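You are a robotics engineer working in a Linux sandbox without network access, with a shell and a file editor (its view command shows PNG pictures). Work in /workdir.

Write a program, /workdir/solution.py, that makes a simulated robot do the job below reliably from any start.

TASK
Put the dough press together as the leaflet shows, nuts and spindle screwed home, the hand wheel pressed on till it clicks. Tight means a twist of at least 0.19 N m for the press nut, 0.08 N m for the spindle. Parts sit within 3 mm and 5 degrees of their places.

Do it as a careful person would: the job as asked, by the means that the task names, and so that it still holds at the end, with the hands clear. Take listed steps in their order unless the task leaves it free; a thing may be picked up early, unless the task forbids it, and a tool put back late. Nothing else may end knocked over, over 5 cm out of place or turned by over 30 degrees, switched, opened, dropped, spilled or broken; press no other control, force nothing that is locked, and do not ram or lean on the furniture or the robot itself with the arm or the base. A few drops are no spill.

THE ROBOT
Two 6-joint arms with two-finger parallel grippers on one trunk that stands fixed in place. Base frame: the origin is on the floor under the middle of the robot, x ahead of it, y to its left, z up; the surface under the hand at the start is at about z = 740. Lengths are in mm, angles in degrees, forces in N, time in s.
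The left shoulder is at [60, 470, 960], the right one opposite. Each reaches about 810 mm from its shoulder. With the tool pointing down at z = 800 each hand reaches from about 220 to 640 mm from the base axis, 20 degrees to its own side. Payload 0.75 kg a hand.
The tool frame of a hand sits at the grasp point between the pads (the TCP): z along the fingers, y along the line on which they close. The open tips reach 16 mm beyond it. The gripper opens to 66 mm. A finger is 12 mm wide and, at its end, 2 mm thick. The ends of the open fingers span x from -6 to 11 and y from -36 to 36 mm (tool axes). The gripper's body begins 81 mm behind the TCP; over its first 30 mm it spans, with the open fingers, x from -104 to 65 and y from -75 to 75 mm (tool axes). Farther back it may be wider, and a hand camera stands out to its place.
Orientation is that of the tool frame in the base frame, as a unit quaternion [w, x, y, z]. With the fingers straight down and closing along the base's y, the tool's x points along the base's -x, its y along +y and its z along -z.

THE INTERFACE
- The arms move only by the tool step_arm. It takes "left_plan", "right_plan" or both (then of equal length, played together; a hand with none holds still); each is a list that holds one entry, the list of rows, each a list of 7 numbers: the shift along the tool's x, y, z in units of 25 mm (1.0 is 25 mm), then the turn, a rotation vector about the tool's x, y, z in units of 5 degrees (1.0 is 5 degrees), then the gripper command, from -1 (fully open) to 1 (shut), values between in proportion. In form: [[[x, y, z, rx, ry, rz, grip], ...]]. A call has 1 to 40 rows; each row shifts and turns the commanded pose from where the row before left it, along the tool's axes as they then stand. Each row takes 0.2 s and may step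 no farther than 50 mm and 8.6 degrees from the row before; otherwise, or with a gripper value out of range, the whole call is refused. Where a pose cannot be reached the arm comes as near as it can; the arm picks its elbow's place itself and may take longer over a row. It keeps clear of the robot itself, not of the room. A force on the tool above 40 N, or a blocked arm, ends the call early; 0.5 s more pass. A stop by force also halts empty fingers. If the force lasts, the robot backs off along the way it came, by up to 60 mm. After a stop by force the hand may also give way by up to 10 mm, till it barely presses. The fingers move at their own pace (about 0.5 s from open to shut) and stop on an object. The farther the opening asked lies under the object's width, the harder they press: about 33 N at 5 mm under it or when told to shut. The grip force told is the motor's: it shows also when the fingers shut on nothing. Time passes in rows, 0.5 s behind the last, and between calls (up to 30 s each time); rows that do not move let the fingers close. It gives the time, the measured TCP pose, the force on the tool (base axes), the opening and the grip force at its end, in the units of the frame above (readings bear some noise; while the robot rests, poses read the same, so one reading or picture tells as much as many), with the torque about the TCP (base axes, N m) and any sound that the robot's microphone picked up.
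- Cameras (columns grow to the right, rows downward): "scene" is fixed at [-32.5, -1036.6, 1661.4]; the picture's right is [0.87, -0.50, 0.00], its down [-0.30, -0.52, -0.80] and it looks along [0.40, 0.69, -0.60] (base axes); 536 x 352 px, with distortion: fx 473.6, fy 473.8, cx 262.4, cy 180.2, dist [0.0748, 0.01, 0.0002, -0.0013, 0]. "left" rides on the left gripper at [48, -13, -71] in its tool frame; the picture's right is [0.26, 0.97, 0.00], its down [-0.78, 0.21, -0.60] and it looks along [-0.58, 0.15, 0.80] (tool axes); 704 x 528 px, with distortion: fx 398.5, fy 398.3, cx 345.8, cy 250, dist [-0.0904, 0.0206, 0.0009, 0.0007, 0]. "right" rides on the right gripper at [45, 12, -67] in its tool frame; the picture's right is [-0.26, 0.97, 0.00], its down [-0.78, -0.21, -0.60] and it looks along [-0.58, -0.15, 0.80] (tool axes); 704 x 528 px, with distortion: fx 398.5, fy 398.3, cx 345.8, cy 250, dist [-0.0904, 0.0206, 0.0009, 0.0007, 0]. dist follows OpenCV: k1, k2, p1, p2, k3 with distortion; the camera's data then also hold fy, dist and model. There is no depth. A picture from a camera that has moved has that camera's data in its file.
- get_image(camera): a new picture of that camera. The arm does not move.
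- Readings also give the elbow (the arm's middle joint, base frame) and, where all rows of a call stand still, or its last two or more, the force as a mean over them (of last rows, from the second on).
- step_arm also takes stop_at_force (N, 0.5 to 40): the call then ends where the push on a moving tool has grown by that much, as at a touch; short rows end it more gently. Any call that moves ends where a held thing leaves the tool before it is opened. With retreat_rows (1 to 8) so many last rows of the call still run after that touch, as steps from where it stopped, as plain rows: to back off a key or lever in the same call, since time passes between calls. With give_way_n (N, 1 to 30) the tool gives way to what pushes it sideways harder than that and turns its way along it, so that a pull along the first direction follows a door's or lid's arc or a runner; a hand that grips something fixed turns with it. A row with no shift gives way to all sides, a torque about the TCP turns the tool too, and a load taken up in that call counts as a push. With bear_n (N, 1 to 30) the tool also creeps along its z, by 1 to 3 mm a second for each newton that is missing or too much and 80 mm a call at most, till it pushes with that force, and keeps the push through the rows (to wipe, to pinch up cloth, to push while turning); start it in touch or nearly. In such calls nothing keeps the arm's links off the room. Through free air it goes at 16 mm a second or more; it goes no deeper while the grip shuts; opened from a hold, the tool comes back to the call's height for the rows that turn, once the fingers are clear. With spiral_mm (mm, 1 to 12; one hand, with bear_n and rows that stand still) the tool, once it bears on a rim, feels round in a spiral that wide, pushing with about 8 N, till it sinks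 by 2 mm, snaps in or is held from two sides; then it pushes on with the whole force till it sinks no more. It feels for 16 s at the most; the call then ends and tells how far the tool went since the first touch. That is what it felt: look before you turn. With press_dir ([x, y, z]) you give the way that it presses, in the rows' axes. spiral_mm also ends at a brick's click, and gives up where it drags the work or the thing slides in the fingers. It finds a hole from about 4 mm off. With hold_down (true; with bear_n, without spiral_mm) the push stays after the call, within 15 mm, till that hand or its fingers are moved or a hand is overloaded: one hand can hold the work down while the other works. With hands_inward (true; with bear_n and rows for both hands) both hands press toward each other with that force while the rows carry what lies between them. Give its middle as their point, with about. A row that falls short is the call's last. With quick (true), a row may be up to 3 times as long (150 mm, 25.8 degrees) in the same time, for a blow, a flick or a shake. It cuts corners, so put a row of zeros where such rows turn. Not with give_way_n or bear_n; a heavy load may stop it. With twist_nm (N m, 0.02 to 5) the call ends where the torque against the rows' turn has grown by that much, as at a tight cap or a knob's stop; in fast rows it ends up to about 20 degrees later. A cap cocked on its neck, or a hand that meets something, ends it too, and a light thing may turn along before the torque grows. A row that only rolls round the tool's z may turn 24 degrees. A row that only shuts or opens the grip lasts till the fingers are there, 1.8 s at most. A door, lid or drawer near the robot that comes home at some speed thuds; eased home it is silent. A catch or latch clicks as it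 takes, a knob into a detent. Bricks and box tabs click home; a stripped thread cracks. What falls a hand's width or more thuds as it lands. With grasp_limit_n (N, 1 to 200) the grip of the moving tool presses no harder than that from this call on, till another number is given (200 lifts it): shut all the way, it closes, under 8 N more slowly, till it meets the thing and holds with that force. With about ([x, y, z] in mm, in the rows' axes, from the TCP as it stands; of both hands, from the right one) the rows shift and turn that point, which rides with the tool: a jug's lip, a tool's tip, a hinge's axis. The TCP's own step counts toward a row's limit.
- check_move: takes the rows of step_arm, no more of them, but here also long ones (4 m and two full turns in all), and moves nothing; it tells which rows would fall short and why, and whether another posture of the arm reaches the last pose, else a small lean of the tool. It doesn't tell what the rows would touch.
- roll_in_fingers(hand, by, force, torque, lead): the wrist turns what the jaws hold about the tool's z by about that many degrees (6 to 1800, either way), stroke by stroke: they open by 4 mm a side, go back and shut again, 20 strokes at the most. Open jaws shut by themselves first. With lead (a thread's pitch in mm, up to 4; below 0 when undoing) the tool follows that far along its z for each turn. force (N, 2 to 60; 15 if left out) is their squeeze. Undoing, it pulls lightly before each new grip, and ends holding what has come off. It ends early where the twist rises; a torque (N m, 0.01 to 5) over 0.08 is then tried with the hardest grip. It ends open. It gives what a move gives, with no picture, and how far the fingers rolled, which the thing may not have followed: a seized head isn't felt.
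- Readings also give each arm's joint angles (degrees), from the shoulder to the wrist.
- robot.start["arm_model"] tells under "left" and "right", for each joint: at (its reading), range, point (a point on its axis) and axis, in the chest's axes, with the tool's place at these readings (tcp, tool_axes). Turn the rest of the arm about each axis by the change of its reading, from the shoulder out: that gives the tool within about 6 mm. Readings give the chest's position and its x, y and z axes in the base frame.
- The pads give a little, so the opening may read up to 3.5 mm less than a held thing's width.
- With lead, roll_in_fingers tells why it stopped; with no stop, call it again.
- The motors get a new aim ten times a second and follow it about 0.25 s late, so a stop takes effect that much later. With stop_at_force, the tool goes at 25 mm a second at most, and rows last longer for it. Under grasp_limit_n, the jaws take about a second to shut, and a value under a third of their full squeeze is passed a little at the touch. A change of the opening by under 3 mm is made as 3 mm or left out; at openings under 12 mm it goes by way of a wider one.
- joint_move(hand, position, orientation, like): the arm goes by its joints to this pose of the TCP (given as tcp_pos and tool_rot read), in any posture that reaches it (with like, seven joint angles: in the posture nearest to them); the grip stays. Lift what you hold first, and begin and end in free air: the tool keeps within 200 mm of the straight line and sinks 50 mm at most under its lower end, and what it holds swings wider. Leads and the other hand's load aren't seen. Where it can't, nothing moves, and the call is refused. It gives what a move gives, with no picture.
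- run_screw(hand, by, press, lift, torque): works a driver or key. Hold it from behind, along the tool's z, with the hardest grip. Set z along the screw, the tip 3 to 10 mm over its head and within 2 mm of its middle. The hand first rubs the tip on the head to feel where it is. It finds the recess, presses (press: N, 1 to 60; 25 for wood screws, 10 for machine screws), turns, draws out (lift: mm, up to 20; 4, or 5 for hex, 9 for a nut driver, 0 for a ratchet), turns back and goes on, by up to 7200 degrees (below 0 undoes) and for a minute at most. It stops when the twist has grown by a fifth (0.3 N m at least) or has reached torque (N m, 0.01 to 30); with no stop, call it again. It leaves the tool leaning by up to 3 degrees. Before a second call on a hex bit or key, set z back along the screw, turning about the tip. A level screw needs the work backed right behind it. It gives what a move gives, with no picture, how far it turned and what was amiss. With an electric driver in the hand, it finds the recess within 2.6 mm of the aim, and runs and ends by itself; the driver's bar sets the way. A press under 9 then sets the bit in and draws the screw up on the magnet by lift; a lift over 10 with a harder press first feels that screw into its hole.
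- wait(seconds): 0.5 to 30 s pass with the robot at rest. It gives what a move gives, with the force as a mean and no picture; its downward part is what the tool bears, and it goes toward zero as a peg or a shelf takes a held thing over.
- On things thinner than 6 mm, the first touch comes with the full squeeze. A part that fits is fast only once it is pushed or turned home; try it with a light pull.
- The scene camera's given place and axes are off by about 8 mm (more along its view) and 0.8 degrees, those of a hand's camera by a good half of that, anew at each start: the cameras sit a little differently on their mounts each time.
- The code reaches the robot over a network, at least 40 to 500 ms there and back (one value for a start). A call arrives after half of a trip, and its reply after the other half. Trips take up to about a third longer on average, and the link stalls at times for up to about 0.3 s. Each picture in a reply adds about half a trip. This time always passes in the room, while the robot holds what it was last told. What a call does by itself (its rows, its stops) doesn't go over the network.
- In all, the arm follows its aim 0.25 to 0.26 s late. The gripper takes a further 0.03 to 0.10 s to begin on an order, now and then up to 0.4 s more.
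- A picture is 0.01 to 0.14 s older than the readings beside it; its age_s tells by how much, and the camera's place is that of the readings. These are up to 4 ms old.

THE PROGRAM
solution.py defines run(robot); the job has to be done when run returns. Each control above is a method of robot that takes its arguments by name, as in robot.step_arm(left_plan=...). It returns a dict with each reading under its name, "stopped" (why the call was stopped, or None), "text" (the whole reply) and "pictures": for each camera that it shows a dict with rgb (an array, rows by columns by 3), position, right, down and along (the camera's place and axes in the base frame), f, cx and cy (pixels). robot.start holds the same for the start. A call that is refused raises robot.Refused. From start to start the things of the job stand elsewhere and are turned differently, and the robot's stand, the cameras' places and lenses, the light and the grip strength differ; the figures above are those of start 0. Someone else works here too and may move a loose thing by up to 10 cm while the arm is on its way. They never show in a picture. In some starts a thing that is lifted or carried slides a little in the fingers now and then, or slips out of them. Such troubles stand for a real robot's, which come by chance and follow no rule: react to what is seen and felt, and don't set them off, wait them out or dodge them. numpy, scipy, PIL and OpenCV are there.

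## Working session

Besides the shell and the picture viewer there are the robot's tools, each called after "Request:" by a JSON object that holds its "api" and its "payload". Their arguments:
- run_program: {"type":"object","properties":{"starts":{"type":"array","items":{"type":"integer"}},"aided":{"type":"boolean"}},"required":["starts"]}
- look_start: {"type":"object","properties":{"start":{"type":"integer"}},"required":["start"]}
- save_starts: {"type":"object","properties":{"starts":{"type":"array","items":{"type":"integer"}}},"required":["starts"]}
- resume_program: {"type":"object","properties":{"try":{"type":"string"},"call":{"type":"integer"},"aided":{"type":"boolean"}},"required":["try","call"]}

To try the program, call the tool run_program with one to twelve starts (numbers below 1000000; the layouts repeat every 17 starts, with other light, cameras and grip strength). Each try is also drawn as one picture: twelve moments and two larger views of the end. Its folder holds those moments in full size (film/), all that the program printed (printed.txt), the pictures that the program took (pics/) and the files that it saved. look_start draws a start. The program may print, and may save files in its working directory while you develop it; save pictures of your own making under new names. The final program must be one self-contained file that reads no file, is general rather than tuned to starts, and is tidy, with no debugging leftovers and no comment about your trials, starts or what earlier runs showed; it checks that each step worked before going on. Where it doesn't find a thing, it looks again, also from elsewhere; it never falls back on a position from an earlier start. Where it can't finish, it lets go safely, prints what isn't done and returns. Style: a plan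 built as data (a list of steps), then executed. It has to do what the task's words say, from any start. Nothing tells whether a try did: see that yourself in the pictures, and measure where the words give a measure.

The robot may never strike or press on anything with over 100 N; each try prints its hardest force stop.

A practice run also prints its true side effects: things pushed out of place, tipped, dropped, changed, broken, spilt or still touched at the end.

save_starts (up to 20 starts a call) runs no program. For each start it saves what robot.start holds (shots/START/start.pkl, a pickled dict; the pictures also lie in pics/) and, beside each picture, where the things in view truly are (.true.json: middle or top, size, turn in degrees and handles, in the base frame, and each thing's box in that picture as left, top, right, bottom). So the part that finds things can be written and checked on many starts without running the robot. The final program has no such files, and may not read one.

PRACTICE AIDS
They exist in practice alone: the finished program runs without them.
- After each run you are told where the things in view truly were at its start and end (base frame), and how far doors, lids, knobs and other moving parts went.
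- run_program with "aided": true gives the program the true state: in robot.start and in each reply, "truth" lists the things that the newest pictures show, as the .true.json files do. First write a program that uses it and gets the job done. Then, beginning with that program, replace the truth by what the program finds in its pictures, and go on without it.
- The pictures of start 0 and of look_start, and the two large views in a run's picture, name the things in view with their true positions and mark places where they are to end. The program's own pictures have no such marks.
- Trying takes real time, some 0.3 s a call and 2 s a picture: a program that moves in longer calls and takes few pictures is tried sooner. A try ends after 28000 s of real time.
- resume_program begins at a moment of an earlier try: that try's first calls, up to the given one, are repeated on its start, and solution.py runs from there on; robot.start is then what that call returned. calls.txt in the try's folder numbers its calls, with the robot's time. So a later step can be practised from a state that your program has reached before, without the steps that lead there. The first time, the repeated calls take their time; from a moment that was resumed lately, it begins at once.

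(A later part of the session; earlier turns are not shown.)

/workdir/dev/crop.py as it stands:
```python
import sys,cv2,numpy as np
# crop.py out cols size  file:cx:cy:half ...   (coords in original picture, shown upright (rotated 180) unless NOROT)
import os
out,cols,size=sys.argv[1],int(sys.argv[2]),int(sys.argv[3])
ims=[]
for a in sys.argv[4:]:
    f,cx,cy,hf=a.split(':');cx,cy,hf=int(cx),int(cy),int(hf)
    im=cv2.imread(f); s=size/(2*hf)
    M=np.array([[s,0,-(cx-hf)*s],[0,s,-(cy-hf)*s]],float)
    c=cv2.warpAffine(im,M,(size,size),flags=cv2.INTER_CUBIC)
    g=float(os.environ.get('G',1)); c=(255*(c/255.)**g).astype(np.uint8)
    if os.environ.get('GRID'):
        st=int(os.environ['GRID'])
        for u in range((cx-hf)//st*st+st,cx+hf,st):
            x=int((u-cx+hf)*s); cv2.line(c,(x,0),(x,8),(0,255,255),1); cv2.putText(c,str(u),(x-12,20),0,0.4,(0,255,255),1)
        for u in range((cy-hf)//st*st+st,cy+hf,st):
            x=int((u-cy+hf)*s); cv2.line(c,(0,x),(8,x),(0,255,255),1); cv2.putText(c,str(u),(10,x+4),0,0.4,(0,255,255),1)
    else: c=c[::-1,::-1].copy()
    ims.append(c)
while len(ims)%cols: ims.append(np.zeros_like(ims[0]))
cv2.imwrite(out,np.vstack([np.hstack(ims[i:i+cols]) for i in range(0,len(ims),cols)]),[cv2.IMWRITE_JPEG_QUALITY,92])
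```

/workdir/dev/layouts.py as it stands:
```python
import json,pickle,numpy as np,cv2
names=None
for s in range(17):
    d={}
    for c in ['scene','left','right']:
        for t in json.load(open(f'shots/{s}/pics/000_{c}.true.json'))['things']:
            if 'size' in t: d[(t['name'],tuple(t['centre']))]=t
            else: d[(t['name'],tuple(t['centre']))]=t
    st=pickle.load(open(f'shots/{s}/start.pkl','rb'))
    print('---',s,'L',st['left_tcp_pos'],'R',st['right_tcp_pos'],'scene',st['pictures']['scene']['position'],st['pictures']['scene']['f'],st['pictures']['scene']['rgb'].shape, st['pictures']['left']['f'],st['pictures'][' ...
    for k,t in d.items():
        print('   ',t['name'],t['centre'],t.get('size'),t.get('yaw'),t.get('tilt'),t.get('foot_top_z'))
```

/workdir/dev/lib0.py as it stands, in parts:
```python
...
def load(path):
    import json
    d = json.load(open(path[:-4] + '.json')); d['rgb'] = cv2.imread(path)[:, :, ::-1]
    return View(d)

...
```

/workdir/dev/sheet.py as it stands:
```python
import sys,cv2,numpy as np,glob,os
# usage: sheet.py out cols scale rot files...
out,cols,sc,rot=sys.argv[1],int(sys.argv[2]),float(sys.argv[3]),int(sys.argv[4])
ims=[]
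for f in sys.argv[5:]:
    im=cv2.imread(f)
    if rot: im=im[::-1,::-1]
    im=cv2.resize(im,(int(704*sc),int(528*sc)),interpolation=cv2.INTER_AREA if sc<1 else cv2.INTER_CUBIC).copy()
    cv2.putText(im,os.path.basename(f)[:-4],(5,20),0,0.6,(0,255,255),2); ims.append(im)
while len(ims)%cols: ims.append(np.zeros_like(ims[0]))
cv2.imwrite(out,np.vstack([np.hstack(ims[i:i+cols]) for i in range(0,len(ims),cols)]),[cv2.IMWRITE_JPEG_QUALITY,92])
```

```bash
cd /workdir; python dev/layouts.py | cut -c1-260; cd dev; ls ../runs/007_start7/pics | grep png | tr '\n' ' '
```

```text
--- 0 L [342.4, 81.2, 963.7] R [360.3, -210.6, 1016.3] scene [  -32.5 -1036.6  1661.4] 473.6 (352, 536, 3) 398.5 (528, 704, 3) [0.1, 0.0, 959.9]
    press stand [506.0, -119.0, 823.0] [150.0, 160.0, 166.0] -80.0 0 [740.0, 906.0]
    ribbon die [588.0, 91.0, 752.0] [52.0, 52.0, 16.0] 26.0 0 [744.0, 760.0]
    noodle die [490.0, 117.0, 752.0] [52.0, 52.0, 16.0] 48.0 0 [744.0, 760.0]
    press barrel [580.0, 191.0, 773.0] [51.0, 51.0, 58.0] -80.0 0 [744.0, 802.0]
    piston [527.0, 284.0, 776.0] [43.0, 43.0, 64.0] 67.0 0 [744.0, 808.0]
    yoke [628.0, -446.0, 754.0] [126.0, 26.0, 20.0] 92.0 0 [744.0, 764.0]
    press nut [439.0, -369.0, 751.0] [26.0, 26.0, 15.0] 23.0 0 [744.0, 759.0]
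    press nut [450.0, -246.0, 747.0] [26.0, 26.0, 15.0] -75.0 0 [740.0, 755.0]
    spindle [541.0, -306.0, 754.0] [22.0, 22.0, 54.0] 165.0 80 [739.0, 770.0]
    hand wheel [542.0, -478.0, 752.0] [51.0, 51.0, 16.0] -48.0 0 [744.0, 760.0]
    barrel tray [521.0, 186.0, 747.0] [250.0, 280.0, 14.0] -92.0 0 [740.0, 754.0]
    yoke tray [520.0, -402.0, 752.0] [250.0, 280.0, 24.0] -88.0 0 [740.0, 764.0]
    teal t-shirt [466.0, 445.0, 775.0] None None None None
--- 1 L [348.2, 49.2, 1008.8] R [397.9, -343.1, 1079.4] scene [ 105.8  228.8 2081.4] 473.6 (352, 536, 3) 398.5 (528, 704, 3) [-0.1, 0.0, 960.1]
    press stand [557.0, -123.0, 823.0] [150.0, 160.0, 166.0] -170.0 0 [740.0, 906.0]
    ribbon die [484.0, 176.0, 752.0] [52.0, 52.0, 16.0] -179.0 0 [744.0, 760.0]
    noodle die [455.0, 79.0, 752.0] [52.0, 52.0, 16.0] 140.0 0 [744.0, 760.0]
    press barrel [576.0, 197.0, 773.0] [51.0, 51.0, 58.0] -31.0 0 [744.0, 802.0]
    piston [480.0, 242.0, 776.0] [43.0, 43.0, 64.0] 71.0 0 [744.0, 808.0]
    yoke [629.0, -451.0, 754.0] [126.0, 26.0, 20.0] 165.0 0 [744.0, 764.0]
    press nut [488.0, -371.0, 751.0] [26.0, 26.0, 15.0] 66.0 0 [744.0, 759.0]
    press nut [482.0, -244.0, 747.0] [26.0, 26.0, 15.0] 178.0 0 [740.0, 755.0]
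    spindle [572.0, -387.0, 754.0] [22.0, 22.0, 54.0] -128.0 80 [739.0, 770.0]
    hand wheel [489.0, -462.0, 752.0] [51.0, 51.0, 16.0] -163.0 0 [744.0, 760.0]
    barrel tray [555.0, 157.0, 747.0] [250.0, 280.0, 14.0] -90.0 0 [740.0, 754.0]
    yoke tray [560.0, -385.0, 752.0] [250.0, 280.0, 24.0] -91.0 0 [740.0, 764.0]
--- 2 L [329.0, 128.8, 988.7] R [368.0, -196.2, 1010.8] scene [ 167.4 -305.4 2099.4] 473.6 (352, 536, 3) 398.5 (528, 704, 3) [0.1, -0.1, 959.9]
    press stand [490.0, -42.0, 823.0] [150.0, 160.0, 166.0] -115.0 0 [740.0, 906.0]
    ribbon die [441.0, 245.0, 752.0] [52.0, 52.0, 16.0] 154.0 0 [744.0, 760.0]
    noodle die [447.0, 161.0, 752.0] [52.0, 52.0, 16.0] -69.0 0 [744.0, 760.0]
    press barrel [537.0, 315.0, 773.0] [51.0, 51.0, 58.0] 99.0 0 [744.0, 802.0]
    piston [448.0, 320.0, 776.0] [43.0, 43.0, 64.0] -99.0 0 [744.0, 808.0]
    yoke [644.0, -286.0, 754.0] [126.0, 26.0, 20.0] -101.0 0 [744.0, 764.0]
    press nut [431.0, -275.0, 751.0] [26.0, 26.0, 15.0] -120.0 0 [744.0, 759.0]
    press nut [441.0, -352.0, 751.0] [26.0, 26.0, 15.0] 1.0 0 [744.0, 759.0]
    spindle [479.0, -405.0, 754.0] [22.0, 22.0, 54.0] 114.0 80 [739.0, 770.0]
    hand wheel [541.0, -372.0, 752.0] [51.0, 51.0, 16.0] -150.0 0 [744.0, 760.0]
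    barrel tray [546.0, 219.0, 747.0] [250.0, 280.0, 14.0] -92.0 0 [740.0, 754.0]
    yoke tray [539.0, -320.0, 752.0] [250.0, 280.0, 24.0] -87.0 0 [740.0, 764.0]
--- 3 L [333.1, 115.3, 1032.7] R [379.7, -172.0, 994.8] scene [ 321.   218.8 1716.6] 387.4 (352, 536, 3) 398.5 (528, 704, 3) [0.0, -0.3, 959.9]
    press stand [591.0, -8.0, 823.0] [150.0, 160.0, 166.0] -129.0 0 [740.0, 906.0]
    ribbon die [463.0, 281.0, 752.0] [52.0, 52.0, 16.0] -132.0 0 [744.0, 760.0]
    noodle die [473.0, 200.0, 752.0] [52.0, 52.0, 16.0] -178.0 0 [744.0, 760.0]
    press barrel [542.0, 173.0, 773.0] [51.0, 51.0, 58.0] -1.0 0 [744.0, 802.0]
    piston [670.0, 205.0, 776.0] [43.0, 43.0, 64.0] -177.0 0 [744.0, 808.0]
    yoke [629.0, -268.0, 754.0] [126.0, 26.0, 20.0] -124.0 0 [744.0, 764.0]
    press nut [467.0, -291.0, 751.0] [26.0, 26.0, 15.0] 180.0 0 [744.0, 759.0]
    press nut [303.0, -198.0, 747.0] [26.0, 26.0, 15.0] -73.0 0 [740.0, 755.0]
    spindle [530.0, -247.0, 754.0] [22.0, 22.0, 54.0] 126.0 80 [739.0, 770.0]
    hand wheel [503.0, -368.0, 752.0] [51.0, 51.0, 16.0] -135.0 0 [744.0, 760.0]
    yoke tray [560.0, -290.0, 752.0] [250.0, 280.0, 24.0] -90.0 0 [740.0, 764.0]
    barrel tray [560.0, 260.0, 747.0] [250.0, 280.0, 14.0] -88.0 0 [740.0, 754.0]
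--- 4 L [385.4, 158.3, 964.5] R [267.8, -107.3, 1073.8] scene [ 203.7  168.6 1798. ] 424.6 (352, 536, 3) 398.5 (528, 704, 3) [-0.0, -0.0, 960.1]
    press stand [511.0, -8.0, 823.0] [150.0, 160.0, 166.0] -15.0 0 [740.0, 906.0]
    ribbon die [499.0, 382.0, 752.0] [52.0, 52.0, 16.0] 41.0 0 [744.0, 760.0]
    noodle die [505.0, 223.0, 752.0] [52.0, 52.0, 16.0] -23.0 0 [744.0, 760.0]
    press barrel [581.0, 363.0, 773.0] [51.0, 51.0, 58.0] -107.0 0 [744.0, 802.0]
    piston [653.0, 230.0, 776.0] [43.0, 43.0, 64.0] 73.0 0 [744.0, 808.0]
    yoke [668.0, -264.0, 754.0] [126.0, 26.0, 20.0] -104.0 0 [744.0, 764.0]
    press nut [370.0, -221.0, 747.0] [26.0, 26.0, 15.0] -29.0 0 [740.0, 755.0]
    press nut [480.0, -209.0, 751.0] [26.0, 26.0, 15.0] 21.0 0 [744.0, 759.0]
    spindle [592.0, -266.0, 754.0] [22.0, 22.0, 54.0] -35.0 80 [739.0, 770.0]
    hand wheel [493.0, -356.0, 752.0] [51.0, 51.0, 16.0] 98.0 0 [744.0, 760.0]
    barrel tray [553.0, 287.0, 747.0] [250.0, 280.0, 14.0] -90.0 0 [740.0, 754.0]
--- 5 L [327.7, 130.1, 987.8] R [400.1, -238.8, 1014.2] scene [ 181.2  268.6 1788.9] 436.0 (352, 536, 3) 398.5 (528, 704, 3) [-0.0, 0.1, 959.8]
    press stand [521.0, -73.0, 823.0] [150.0, 160.0, 166.0] 84.0 0 [740.0, 906.0]
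    ribbon die [396.0, 276.0, 752.0] [52.0, 52.0, 16.0] -12.0 0 [744.0, 760.0]
    noodle die [457.0, 144.0, 752.0] [52.0, 52.0, 16.0] 31.0 0 [744.0, 760.0]
    press barrel [536.0, 306.0, 773.0] [51.0, 51.0, 58.0] 70.0 0 [744.0, 802.0]
    piston [585.0, 207.0, 776.0] [43.0, 43.0, 64.0] 109.0 0 [744.0, 808.0]
    yoke [602.0, -358.0, 754.0] [126.0, 26.0, 20.0] 74.0 0 [744.0, 764.0]
    press nut [311.0, -209.0, 747.0] [26.0, 26.0, 15.0] 116.0 0 [740.0, 755.0]
    press nut [417.0, -366.0, 751.0] [26.0, 26.0, 15.0] 0.0 0 [744.0, 759.0]
    spindle [458.0, -237.0, 754.0] [22.0, 22.0, 54.0] -149.0 81 [736.0, 772.0]
    hand wheel [513.0, -360.0, 752.0] [51.0, 51.0, 16.0] 62.0 0 [744.0, 760.0]
    yoke tray [510.0, -340.0, 752.0] [250.0, 280.0, 24.0] -90.0 0 [740.0, 764.0]
    barrel tray [494.0, 222.0, 747.0] [250.0, 280.0, 14.0] -86.0 0 [740.0, 754.0]
    press leaflet [769.0, -52.0, 873.0] [420.0, 193.0, 265.0] -90.0 0 [740.0, 1005.0]
    teal t-shirt [466.0, 495.0, 775.0] None None None None
--- 6 L [314.9, 160.6, 1062.3] R [323.7, -141.7, 1030.4] scene [ 250.7  323.1 1755.8] 428.4 (352, 536, 3) 398.5 (528, 704, 3) [0.1, -0.2, 960.1]
    press stand [528.0, -21.0, 823.0] [150.0, 160.0, 166.0] -107.0 0 [740.0, 906.0]
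    ribbon die [413.0, 307.0, 752.0] [52.0, 52.0, 16.0] 153.0 0 [744.0, 760.0]
    noodle die [458.0, 222.0, 752.0] [52.0, 52.0, 16.0] -39.0 0 [744.0, 760.0]
    press barrel [553.0, 363.0, 773.0] [51.0, 51.0, 58.0] 14.0 0 [744.0, 802.0]
    piston [574.0, 189.0, 776.0] [43.0, 43.0, 64.0] 14.0 0 [744.0, 808.0]
    yoke [580.0, -290.0, 754.0] [126.0, 26.0, 20.0] -90.0 0 [744.0, 764.0]
    press nut [323.0, -135.0, 747.0] [26.0, 26.0, 15.0] 44.0 0 [740.0, 755.0]
    press nut [440.0, -187.0, 751.0] [26.0, 26.0, 15.0] -96.0 0 [744.0, 759.0]
    spindle [471.0, -256.0, 754.0] [22.0, 22.0, 54.0] -146.0 80 [739.0, 770.0]
    hand wheel [491.0, -348.0, 752.0] [51.0, 51.0, 16.0] -3.0 0 [744.0, 760.0]
    yoke tray [510.0, -290.0, 752.0] [250.0, 280.0, 24.0] -90.0 0 [740.0, 764.0]
    barrel tray [512.0, 268.0, 747.0] [250.0, 280.0, 14.0] -93.0 0 [740.0, 754.0]
--- 7 L [313.2, 164.1, 1065.5] R [389.3, -147.8, 963.7] scene [ 154.7 -221.8 1807.8] 414.1 (352, 536, 3) 398.5 (528, 704, 3) [0.1, 0.1, 960.0]
    press stand [406.0, 27.0, 823.0] [150.0, 160.0, 166.0] -73.0 0 [740.0, 906.0]
    ribbon die [461.0, 357.0, 752.0] [52.0, 52.0, 16.0] 140.0 0 [744.0, 760.0]
    noodle die [402.0, 201.0, 752.0] [52.0, 52.0, 16.0] 95.0 0 [744.0, 760.0]
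    press barrel [582.0, 354.0, 773.0] [51.0, 51.0, 58.0] -121.0 0 [744.0, 802.0]
    piston [532.0, 220.0, 776.0] [43.0, 43.0, 64.0] 108.0 0 [744.0, 808.0]
    yoke [572.0, -345.0, 754.0] [126.0, 26.0, 20.0] -125.0 0 [744.0, 764.0]
    press nut [323.0, -125.0, 747.0] [26.0, 26.0, 15.0] -73.0 0 [740.0, 755.0]
    press nut [334.0, -187.0, 747.0] [26.0, 26.0, 15.0] 32.0 0 [740.0, 755.0]
    spindle [394.0, -385.0, 754.0] [22.0, 22.0, 54.0] 1.0 81 [736.0, 773.0]
    hand wheel [481.0, -194.0, 752.0] [51.0, 51.0, 16.0] -171.0 0 [744.0, 760.0]
    yoke tray [510.0, -290.0, 752.0] [250.0, 280.0, 24.0] -90.0 0 [740.0, 764.0]
    barrel tray [510.0, 270.0, 747.0] [250.0, 280.0, 14.0] -90.0 0 [740.0, 754.0]
    press leaflet [777.0, -25.0, 873.0] [420.0, 193.0, 265.0] -91.0 0 [740.0, 1005.0]
--- 8 L [345.6, 303.4, 1039.4] R [347.3, -57.2, 989.0] scene [ 313.5 -172.7 1769.9] 400.4 (352, 536, 3) 398.5 (528, 704, 3) [-0.0, -0.0, 960.0]
    press stand [596.0, 138.0, 823.0] [150.0, 160.0, 166.0] 93.0 0 [740.0, 906.0]
    ribbon die [476.0, 405.0, 752.0] [52.0, 52.0, 16.0] 1.0 0 [744.0, 760.0]
    noodle die [532.0, 312.0, 752.0] [52.0, 52.0, 16.0] 163.0 0 [744.0, 760.0]
    press barrel [575.0, 454.0, 773.0] [51.0, 51.0, 58.0] 80.0 0 [744.0, 802.0]
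    piston [662.0, 348.0, 776.0] [43.0, 43.0, 64.0] 76.0 0 [744.0, 808.0]
    yoke [685.0, -168.0, 754.0] [126.0, 26.0, 20.0] 103.0 0 [744.0, 764.0]
    press nut [438.0, -38.0, 747.0] [26.0, 26.0, 15.0] 140.0 0 [740.0, 755.0]
    press nut [347.0, -101.0, 747.0] [26.0, 26.0, 15.0] -148.0 0 [740.0, 755.0]
    spindle [545.0, -121.0, 754.0] [22.0, 22.0, 54.0] 72.0 80 [739.0, 770.0]
    hand wheel [584.0, -262.0, 752.0] [51.0, 51.0, 16.0] -61.0 0 [744.0, 760.0]
    yoke tray [575.0, -202.0, 752.0] [250.0, 280.0, 24.0] -89.0 0 [740.0, 764.0]
    barrel tray [559.0, 384.0, 747.0] [250.0, 280.0, 14.0] -90.0 0 [740.0, 754.0]
--- 9 L [323.7, 141.5, 1015.7] R [269.3, -102.8, 1081.4] scene [ 298.7  261.  1796.9] 368.0 (352, 536, 3) 398.5 (528, 704, 3) [-0.0, 0.1, 960.1]
    press stand [533.0, 4.0, 823.0] [150.0, 160.0, 166.0] -85.0 0 [740.0, 906.0]
    ribbon die [478.0, 379.0, 752.0] [52.0, 52.0, 16.0] -170.0 0 [744.0, 760.0]
    noodle die [441.0, 252.0, 752.0] [52.0, 52.0, 16.0] 141.0 0 [744.0, 760.0]
    press barrel [567.0, 298.0, 773.0] [51.0, 51.0, 58.0] 101.0 0 [744.0, 802.0]
    piston [549.0, 369.0, 776.0] [43.0, 43.0, 64.0] 6.0 0 [744.0, 808.0]
    yoke [634.0, -344.0, 754.0] [126.0, 26.0, 20.0] 32.0 0 [744.0, 764.0]
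    press nut [445.0, -187.0, 751.0] [26.0, 26.0, 15.0] -8.0 0 [744.0, 759.0]
    press nut [438.0, -272.0, 751.0] [26.0, 26.0, 15.0] 165.0 0 [744.0, 759.0]
    spindle [640.0, -243.0, 754.0] [22.0, 22.0, 54.0] 55.0 80 [739.0, 770.0]
    hand wheel [493.0, -386.0, 752.0] [51.0, 51.0, 16.0] -168.0 0 [744.0, 760.0]
    barrel tray [548.0, 280.0, 747.0] [250.0, 280.0, 14.0] -95.0 0 [740.0, 754.0]
--- 10 L [342.3, 84.2, 1028.2] R [316.3, -157.3, 1069.8] scene [ -47.4 -354.2 2080.1] 473.6 (352, 536, 3) 398.5 (528, 704, 3) [-0.0, 0.0, 960.1]
    press stand [487.0, -20.0, 823.0] [150.0, 160.0, 166.0] -92.0 0 [740.0, 906.0]
    ribbon die [438.0, 271.0, 752.0] [52.0, 52.0, 16.0] -96.0 0 [744.0, 760.0]
    noodle die [421.0, 194.0, 752.0] [52.0, 52.0, 16.0] 50.0 0 [744.0, 760.0]
    press barrel [573.0, 214.0, 773.0] [51.0, 51.0, 58.0] 98.0 0 [744.0, 802.0]
    piston [536.0, 117.0, 776.0] [43.0, 43.0, 64.0] 76.0 0 [744.0, 808.0]
    yoke [586.0, -349.0, 754.0] [126.0, 26.0, 20.0] -88.0 0 [744.0, 764.0]
    press nut [338.0, -177.0, 747.0] [26.0, 26.0, 15.0] 24.0 0 [740.0, 755.0]
    press nut [269.0, -202.0, 747.0] [26.0, 26.0, 15.0] -9.0 0 [740.0, 755.0]
    spindle [644.0, -404.0, 754.0] [22.0, 22.0, 54.0] -80.0 80 [739.0, 770.0]
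    hand wheel [476.0, -448.0, 752.0] [51.0, 51.0, 16.0] -122.0 0 [744.0, 760.0]
    barrel tray [502.0, 213.0, 747.0] [250.0, 280.0, 14.0] -96.0 0 [740.0, 754.0]
    yoke tray [516.0, -351.0, 752.0] [250.0, 280.0, 24.0] -88.0 0 [740.0, 764.0]
--- 11 L [372.4, 188.4, 1024.9] R [280.1, -66.4, 1057.1] scene [ 248.6 -530.9 1564.9] 345.1 (352, 536, 3) 398.5 (528, 704, 3) [0.0, -0.0, 960.0]
    press stand [500.0, 56.0, 823.0] [150.0, 160.0, 166.0] -75.0 0 [740.0, 906.0]
    ribbon die [436.0, 357.0, 752.0] [52.0, 52.0, 16.0] 49.0 0 [744.0, 760.0]
    noodle die [427.0, 252.0, 752.0] [52.0, 52.0, 16.0] 146.0 0 [744.0, 760.0]
    press barrel [536.0, 393.0, 773.0] [51.0, 51.0, 58.0] -79.0 0 [744.0, 802.0]
    piston [584.0, 326.0, 776.0] [43.0, 43.0, 64.0] -40.0 0 [744.0, 808.0]
    yoke [567.0, -257.0, 754.0] [126.0, 26.0, 20.0] -89.0 0 [744.0, 764.0]
    press nut [394.0, -93.0, 747.0] [26.0, 26.0, 15.0] 125.0 0 [740.0, 755.0]
    press nut [374.0, -233.0, 751.0] [26.0, 26.0, 15.0] 125.0 0 [744.0, 759.0]
    spindle [497.0, -265.0, 754.0] [22.0, 22.0, 54.0] 180.0 80 [739.0, 770.0]
    hand wheel [437.0, -312.0, 752.0] [51.0, 51.0, 16.0] 42.0 0 [744.0, 760.0]
    barrel tray [496.0, 334.0, 747.0] [250.0, 280.0, 14.0] -79.0 0 [740.0, 754.0]
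    yoke tray [497.0, -257.0, 752.0] [250.0, 280.0, 24.0] -89.0 0 [740.0, 764.0]
--- 12 L [350.9, 226.8, 1063.7] R [332.0, -119.7, 997.8] scene [ 257.1  345.6 1778.5] 446.3 (352, 536, 3) 398.5 (528, 704, 3) [-0.2, 0.0, 960.0]
    press stand [609.0, 112.0, 823.0] [150.0, 160.0, 166.0] -96.0 0 [740.0, 906.0]
    ribbon die [449.0, 393.0, 752.0] [52.0, 52.0, 16.0] 172.0 0 [744.0, 760.0]
    noodle die [585.0, 300.0, 752.0] [52.0, 52.0, 16.0] 177.0 0 [744.0, 760.0]
    press barrel [554.0, 448.0, 773.0] [51.0, 51.0, 58.0] 167.0 0 [744.0, 802.0]
    piston [673.0, 284.0, 776.0] [43.0, 43.0, 64.0] -169.0 0 [744.0, 808.0]
    yoke [632.0, -254.0, 754.0] [126.0, 26.0, 20.0] -81.0 0 [744.0, 764.0]
    press nut [441.0, -41.0, 747.0] [26.0, 26.0, 15.0] 54.0 0 [740.0, 755.0]
    press nut [325.0, -39.0, 747.0] [26.0, 26.0, 15.0] -30.0 0 [740.0, 755.0]
    spindle [425.0, -281.0, 754.0] [22.0, 22.0, 54.0] -76.0 80 [739.0, 770.0]
    hand wheel [551.0, -195.0, 752.0] [51.0, 51.0, 16.0] -101.0 0 [744.0, 760.0]
    yoke tray [544.0, -215.0, 752.0] [250.0, 280.0, 24.0] -87.0 0 [740.0, 764.0]
    barrel tray [561.0, 375.0, 747.0] [250.0, 280.0, 14.0] -87.0 0 [740.0, 754.0]
--- 13 L [331.1, 122.8, 1008.9] R [365.5, -201.7, 1030.6] scene [ -213.  -1002.8  2063.7] 473.6 (352, 536, 3) 398.5 (528, 704, 3) [-0.1, 0.0, 959.9]
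    press stand [411.0, -28.0, 823.0] [150.0, 160.0, 166.0] -68.0 0 [740.0, 906.0]
    ribbon die [450.0, 304.0, 752.0] [52.0, 52.0, 16.0] 111.0 0 [744.0, 760.0]
    noodle die [488.0, 188.0, 752.0] [52.0, 52.0, 16.0] -1.0 0 [744.0, 760.0]
    press barrel [596.0, 271.0, 773.0] [51.0, 51.0, 58.0] -29.0 0 [744.0, 802.0]
    piston [396.0, 203.0, 776.0] [43.0, 43.0, 64.0] 40.0 0 [744.0, 808.0]
    yoke [605.0, -167.0, 755.0] [126.0, 26.0, 20.0] -92.0 0 [745.0, 765.0]
    press nut [412.0, -229.0, 751.0] [26.0, 26.0, 15.0] -53.0 0 [744.0, 759.0]
    press nut [271.0, -241.0, 747.0] [26.0, 26.0, 15.0] -91.0 0 [740.0, 755.0]
    spindle [524.0, -380.0, 754.0] [22.0, 22.0, 54.0] 145.0 80 [739.0, 770.0]
    hand wheel [505.0, -303.0, 752.0] [51.0, 51.0, 16.0] 113.0 0 [744.0, 760.0]
    barrel tray [509.0, 231.0, 747.0] [250.0, 280.0, 14.0] -89.0 0 [740.0, 754.0]
    yoke tray [516.0, -280.0, 752.0] [250.0, 280.0, 24.0] -92.0 0 [740.0, 764.0]
--- 14 L [332.4, 118.4, 1028.8] R [324.1, -140.5, 1019.2] scene [ 225.9 -348.9 1732.4] 406.6 (352, 536, 3) 398.5 (528, 704, 3) [-0.1, 0.1, 959.9]
    press stand [438.0, 4.0, 823.0] [150.0, 160.0, 166.0] 109.0 0 [740.0, 906.0]
    ribbon die [531.0, 311.0, 752.0] [52.0, 52.0, 16.0] 63.0 0 [744.0, 760.0]
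    noodle die [406.0, 183.0, 752.0] [52.0, 52.0, 16.0] -43.0 0 [744.0, 760.0]
    press barrel [495.0, 174.0, 773.0] [51.0, 51.0, 58.0] 153.0 0 [744.0, 802.0]
    piston [389.0, 279.0, 776.0] [43.0, 43.0, 64.0] -76.0 0 [744.0, 808.0]
    yoke [587.0, -276.0, 754.0] [126.0, 26.0, 20.0] 95.0 0 [744.0, 764.0]
    press nut [310.0, -201.0, 747.0] [26.0, 26.0, 15.0] -153.0 0 [740.0, 755.0]
    press nut [434.0, -134.0, 747.0] [26.0, 26.0, 15.0] 112.0 0 [740.0, 755.0]
    spindle [416.0, -371.0, 754.0] [22.0, 22.0, 54.0] 93.0 80 [739.0, 770.0]
    hand wheel [499.0, -370.0, 752.0] [51.0, 51.0, 16.0] 7.0 0 [744.0, 760.0]
    barrel tray [499.0, 272.0, 747.0] [250.0, 280.0, 14.0] -77.0 0 [740.0, 754.0]
    yoke tray [510.0, -290.0, 752.0] [250.0, 280.0, 24.0] -90.0 0 [740.0, 764.0]
--- 15 L [423.3, 332.9, 1065.7] R [346.4, -61.1, 988.7] scene [ 281.1  -46.5 1808.2] 381.8 (352, 536, 3) 398.5 (528, 704, 3) [0.0, 0.1, 960.0]
    press stand [472.0, 122.0, 823.0] [150.0, 160.0, 166.0] 32.0 0 [740.0, 906.0]
    ribbon die [489.0, 410.0, 752.0] [52.0, 52.0, 16.0] 138.0 0 [744.0, 760.0]
    noodle die [539.0, 324.0, 752.0] [52.0, 52.0, 16.0] -22.0 0 [744.0, 760.0]
    press barrel [585.0, 490.0, 773.0] [51.0, 51.0, 58.0] -108.0 0 [744.0, 802.0]
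    piston [453.0, 316.0, 776.0] [43.0, 43.0, 64.0] 137.0 0 [744.0, 808.0]
    yoke [633.0, -210.0, 754.0] [126.0, 26.0, 20.0] -91.0 0 [744.0, 764.0]
    press nut [440.0, -111.0, 751.0] [26.0, 26.0, 15.0] -47.0 0 [744.0, 759.0]
    press nut [459.0, -30.0, 747.0] [26.0, 26.0, 15.0] 110.0 0 [740.0, 755.0]
    spindle [646.0, -102.0, 754.0] [22.0, 22.0, 54.0] -171.0 80 [739.0, 770.0]
    hand wheel [566.0, -282.0, 752.0] [51.0, 51.0, 16.0] 174.0 0 [744.0, 760.0]
    barrel tray [552.0, 396.0, 747.0] [250.0, 280.0, 14.0] -85.0 0 [740.0, 754.0]
    yoke tray [563.0, -209.0, 752.0] [250.0, 280.0, 24.0] -91.0 0 [740.0, 764.0]
    teal t-shirt [516.0, 645.0, 775.0] None None None None
--- 16 L [262.8, 120.4, 1091.6] R [317.1, -155.9, 1042.1] scene [ 266.1 -311.  1797.2] 364.3 (352, 536, 3) 398.5 (528, 704, 3) [0.1, -0.0, 960.1]
    press stand [566.0, -25.0, 823.0] [150.0, 160.0, 166.0] -91.0 0 [740.0, 906.0]
    ribbon die [485.0, 324.0, 752.0] [52.0, 52.0, 16.0] -150.0 0 [744.0, 760.0]
    noodle die [480.0, 214.0, 752.0] [52.0, 52.0, 16.0] -84.0 0 [744.0, 760.0]
    press barrel [622.0, 314.0, 773.0] [51.0, 51.0, 58.0] -118.0 0 [744.0, 802.0]
    piston [622.0, 222.0, 776.0] [43.0, 43.0, 64.0] -14.0 0 [744.0, 808.0]
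    yoke [636.0, -361.0, 754.0] [126.0, 26.0, 20.0] -122.0 0 [744.0, 764.0]
    press nut [396.0, -228.0, 747.0] [26.0, 26.0, 15.0] -75.0 0 [740.0, 755.0]
    press nut [459.0, -133.0, 747.0] [26.0, 26.0, 15.0] 15.0 0 [740.0, 755.0]
    spindle [586.0, -206.0, 754.0] [22.0, 22.0, 54.0] 1.0 80 [739.0, 770.0]
    hand wheel [458.0, -392.0, 752.0] [51.0, 51.0, 16.0] -136.0 0 [744.0, 760.0]
    yoke tray [551.0, -314.0, 752.0] [250.0, 280.0, 24.0] -91.0 0 [740.0, 764.0]
000_left.png 000_right.png 000_scene.png 001_scene.png 006_left.png 008_left.png 011_left.png 013_left.png 015_left.png 019_left.png 022_left.png 024_left.png 026_left.png 029_left.png 031_left.png 033_left.png 036_left.png 038_left.png 040_left.png 043_left.png 045_left.png 048_left.png 050_left.png 052_left.png 055_left.png 057_left.png 059_left.png 062_left.png 064_left.png 067_left.png 069_left.png 071_left.png 074_left.png 076_left.png 078_left.png 081_left.png 083_left.png 085_left.png 089_left.png 092_left.png 096_left.png 099_left.png 103_left.png 106_left.png 109_left.png 111_left.png 113_left.png 116_left.png 119_left.png 122_left.png 124_left.png 128_left.png 130_left.png 132_left.png 136_left.png 138_left.png 140_left.png 146_right.png 148_right.png 151_right.png 153_right.png 155_right.png 159_right.png 161_right.png 163_right.png 165_right.png 168_right.png 170_right.png 172_right.png 174_right.png 176_right.png 179_right.png 181_right.png 183_right.png 185_right.png 188_right.png 190_right.png 192_right.png 194_right.png 196_right.png 199_right.png 201_right.png 203_right.png 205_right.png 207_right.png 210_right.png 212_right.png 214_right.png 216_right.png 218_right.png 220_right.png 224_right.png 227_right.png 230_right.png 233_right.png 237_right.png 240_right.png 242_right.png 244_right.png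 246_right.png 248_right.png 252_right.png 254_right.png 256_right.png 259_right.png 261_right.png 264_right.png 267_right.png 269_right.png 271_right.png 
```

```bash
cd /workdir/dev; P=../runs/007_start7/pics; python sheet.py v.jpg 4 0.55 1 $P/{109,111,113,116,119,122,124,128,130,132,136,138,140}_left.png $P/{240,242,244}_right.png; python sheet.py v2.jpg 4 0.55 1 $P/{246,248,252,254,256,259,261,264,267,269,271}_right.png
```

```text
(no output)
```

View /workdir/dev/v.jpg

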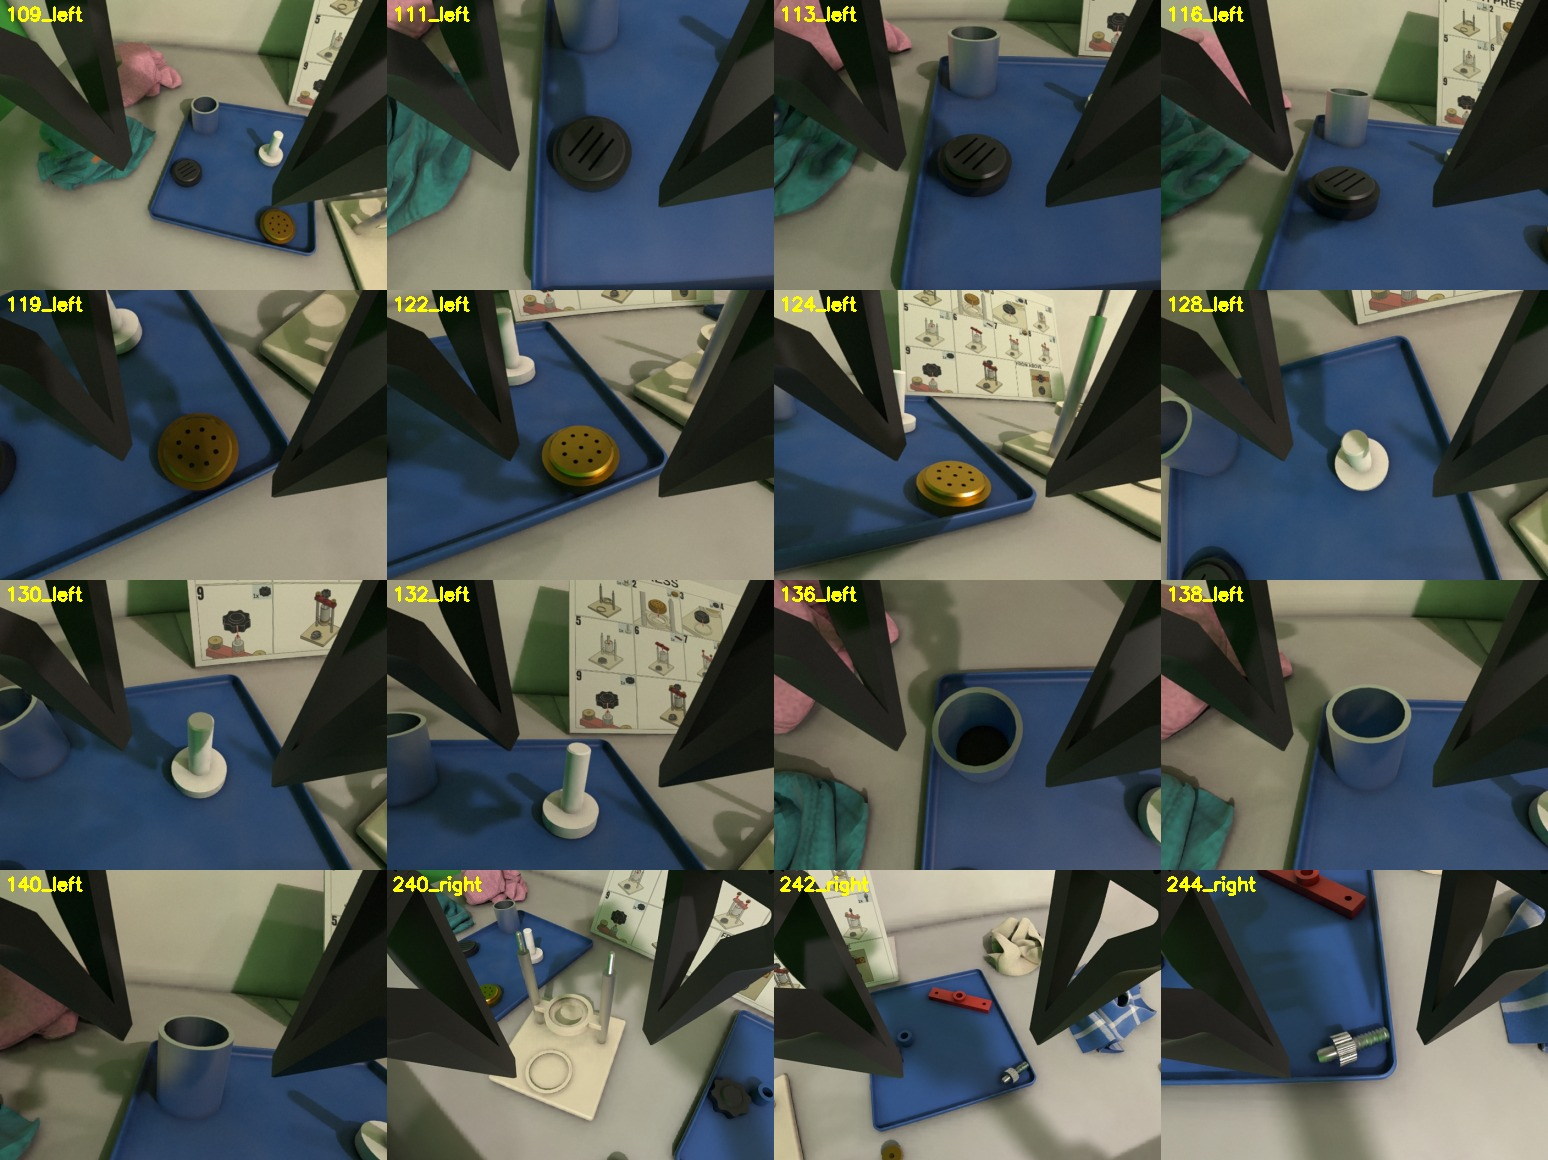

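View /workdir/dev/v2.jpg

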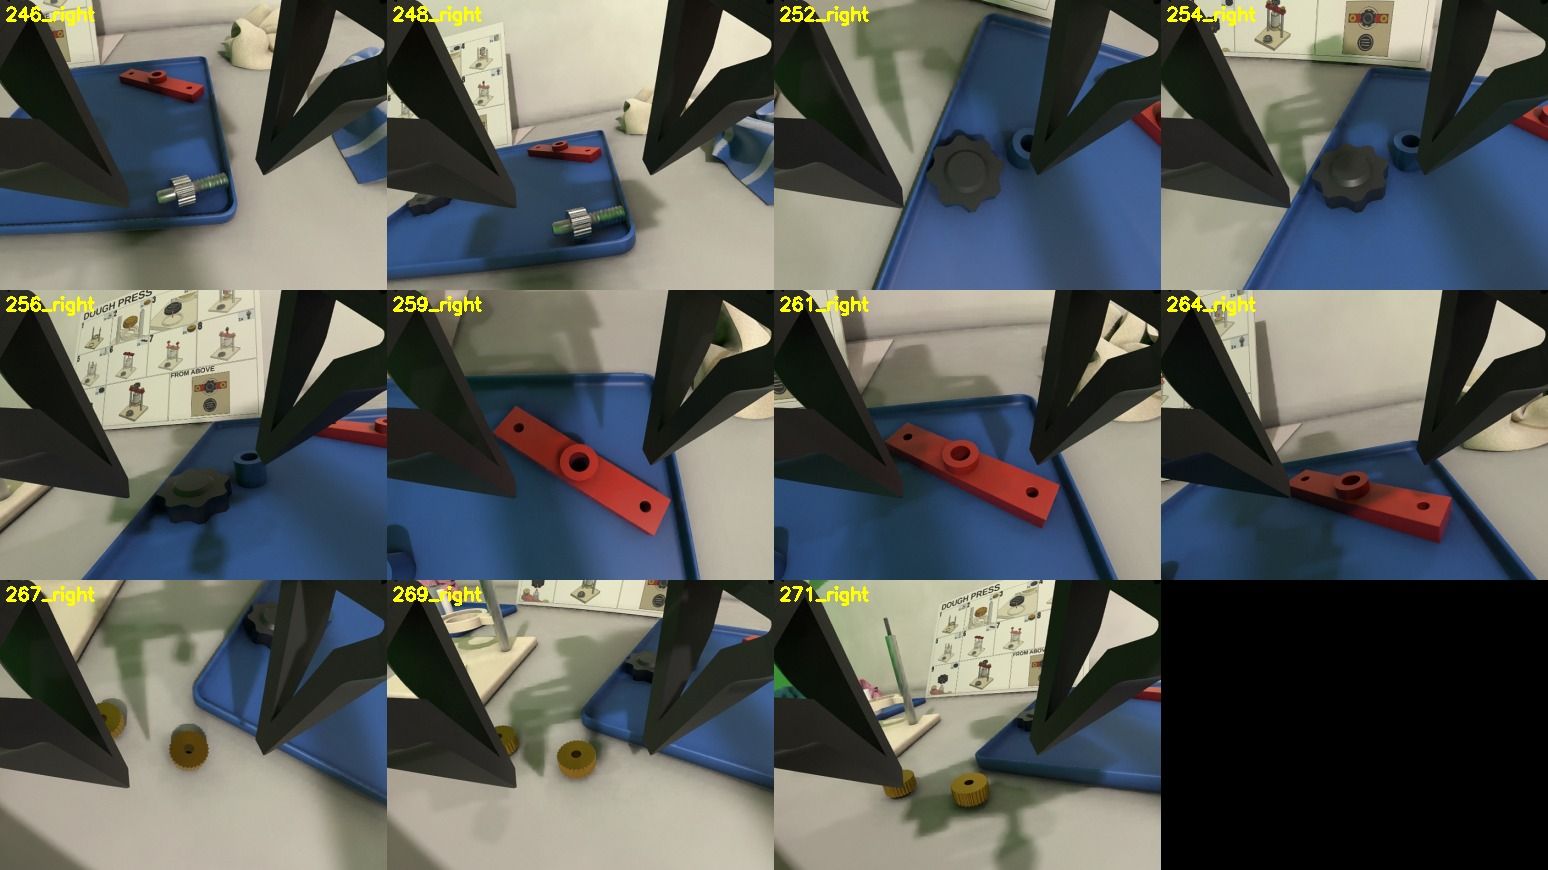

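```bash
cd /workdir/dev; cat > leaf.py <<'E'
from lib0 import *
import glob,json
ims=[]
for s in range(17):
    fs=sorted(glob.glob(f'../shots/{s}/pics/000_*.png'))+sorted(glob.glob(f'../runs/00[567]_start{s}/pics/*.png'))
    lf=None
    for f in glob.glob(f'../shots/{s}/pics/*.true.json'):
        for t in json.load(open(f))['things']:
            if t['name']=='press leaflet': lf=t
    print(s,lf and (lf['centre'],lf['yaw']))
E
python leaf.py; python sheet.py v.jpg 5 0.5 0 ../shots/{0,1,2,3,4,5,6,7,8,9,10,11,12,13,14,15,16}/pics/000_scene.png
```

```text
0 None
1 None
2 None
3 None
4 None
5 ([769.0, -52.0, 873.0], -90.0)
6 None
7 ([777.0, -25.0, 873.0], -91.0)
8 None
9 None
10 None
11 None
12 None
13 None
14 None
15 None
16 None
```

View /workdir/dev/v.jpg

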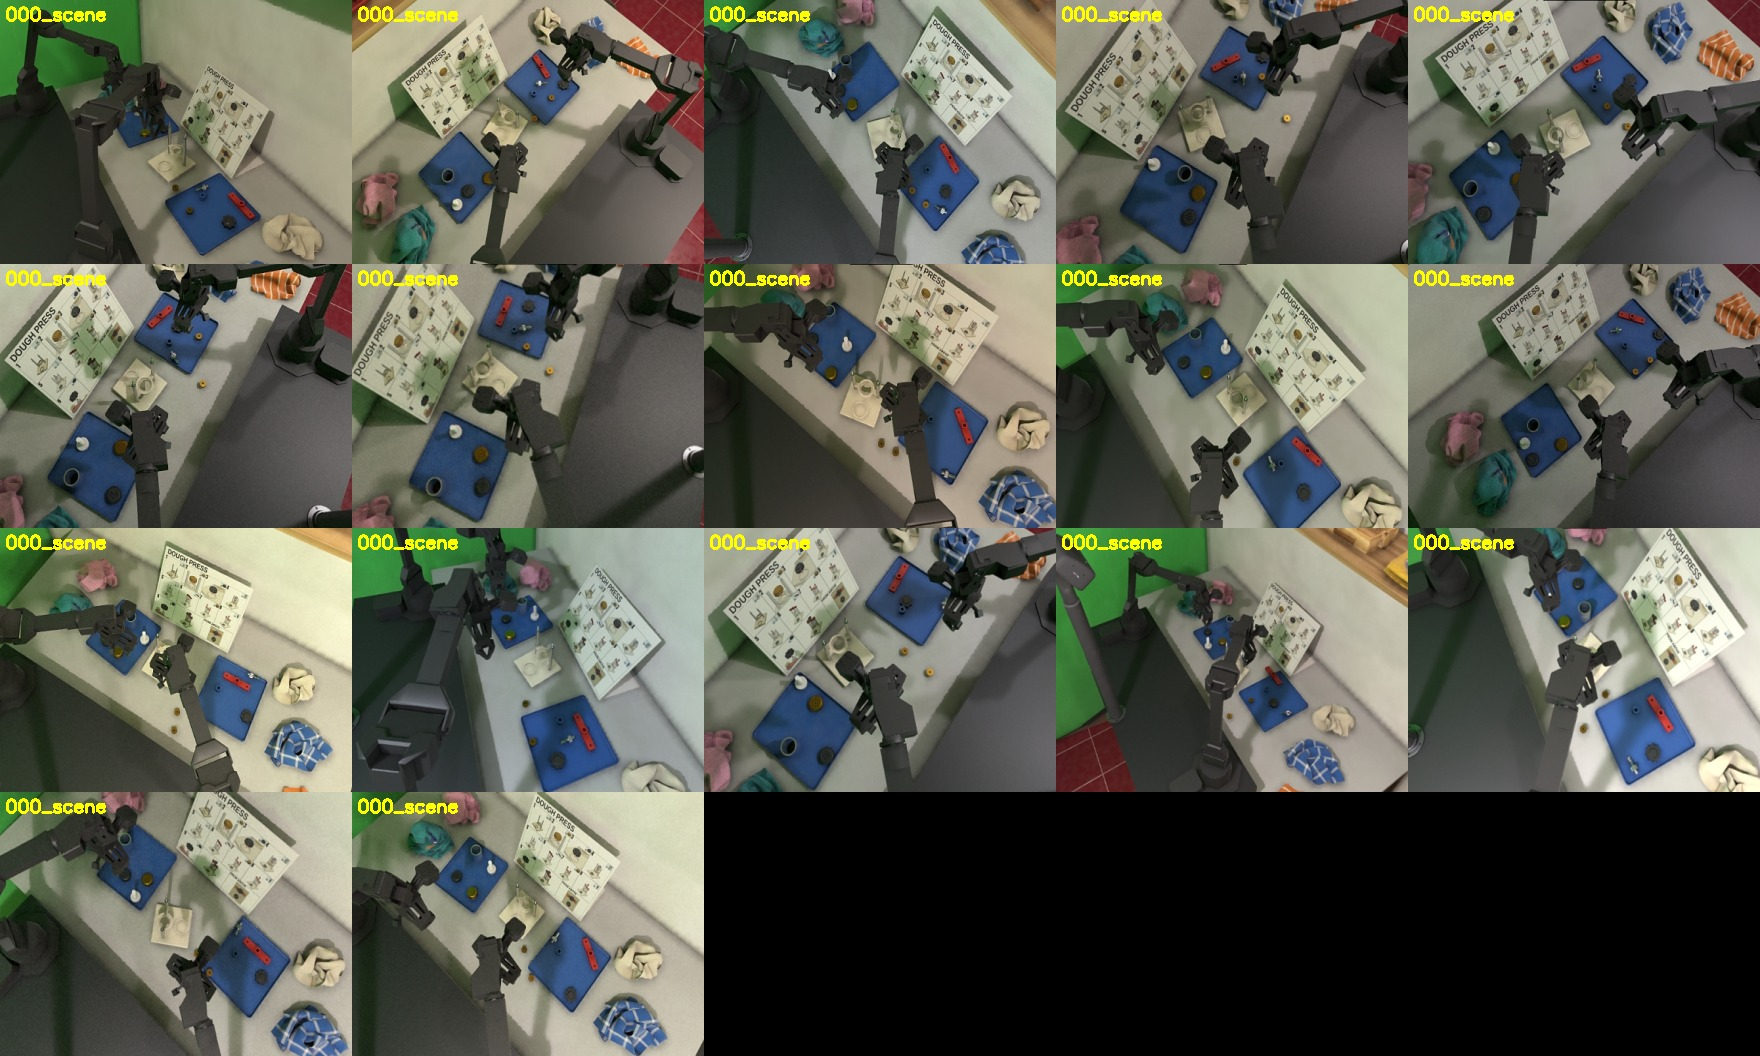

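```bash
cd /workdir/dev; P=../runs/007_start7/pics; G=0.7 python crop.py v.jpg 4 400 $P/119_left.png:343:235:95 $P/124_left.png:378:170:90 $P/116_left.png:370:178:90 $P/132_left.png:370:145:100 $P/244_right.png:350:205:80 $P/248_right.png:335:128:80 $P/252_right.png:352:216:90 $P/256_right.png:335:165:100 $P/261_right.png:350:190:170 $P/264_right.png:325:140:160 $P/267_right.png:360:220:55 $P/271_right.png:348:148:55
```

```text
(no output)
```

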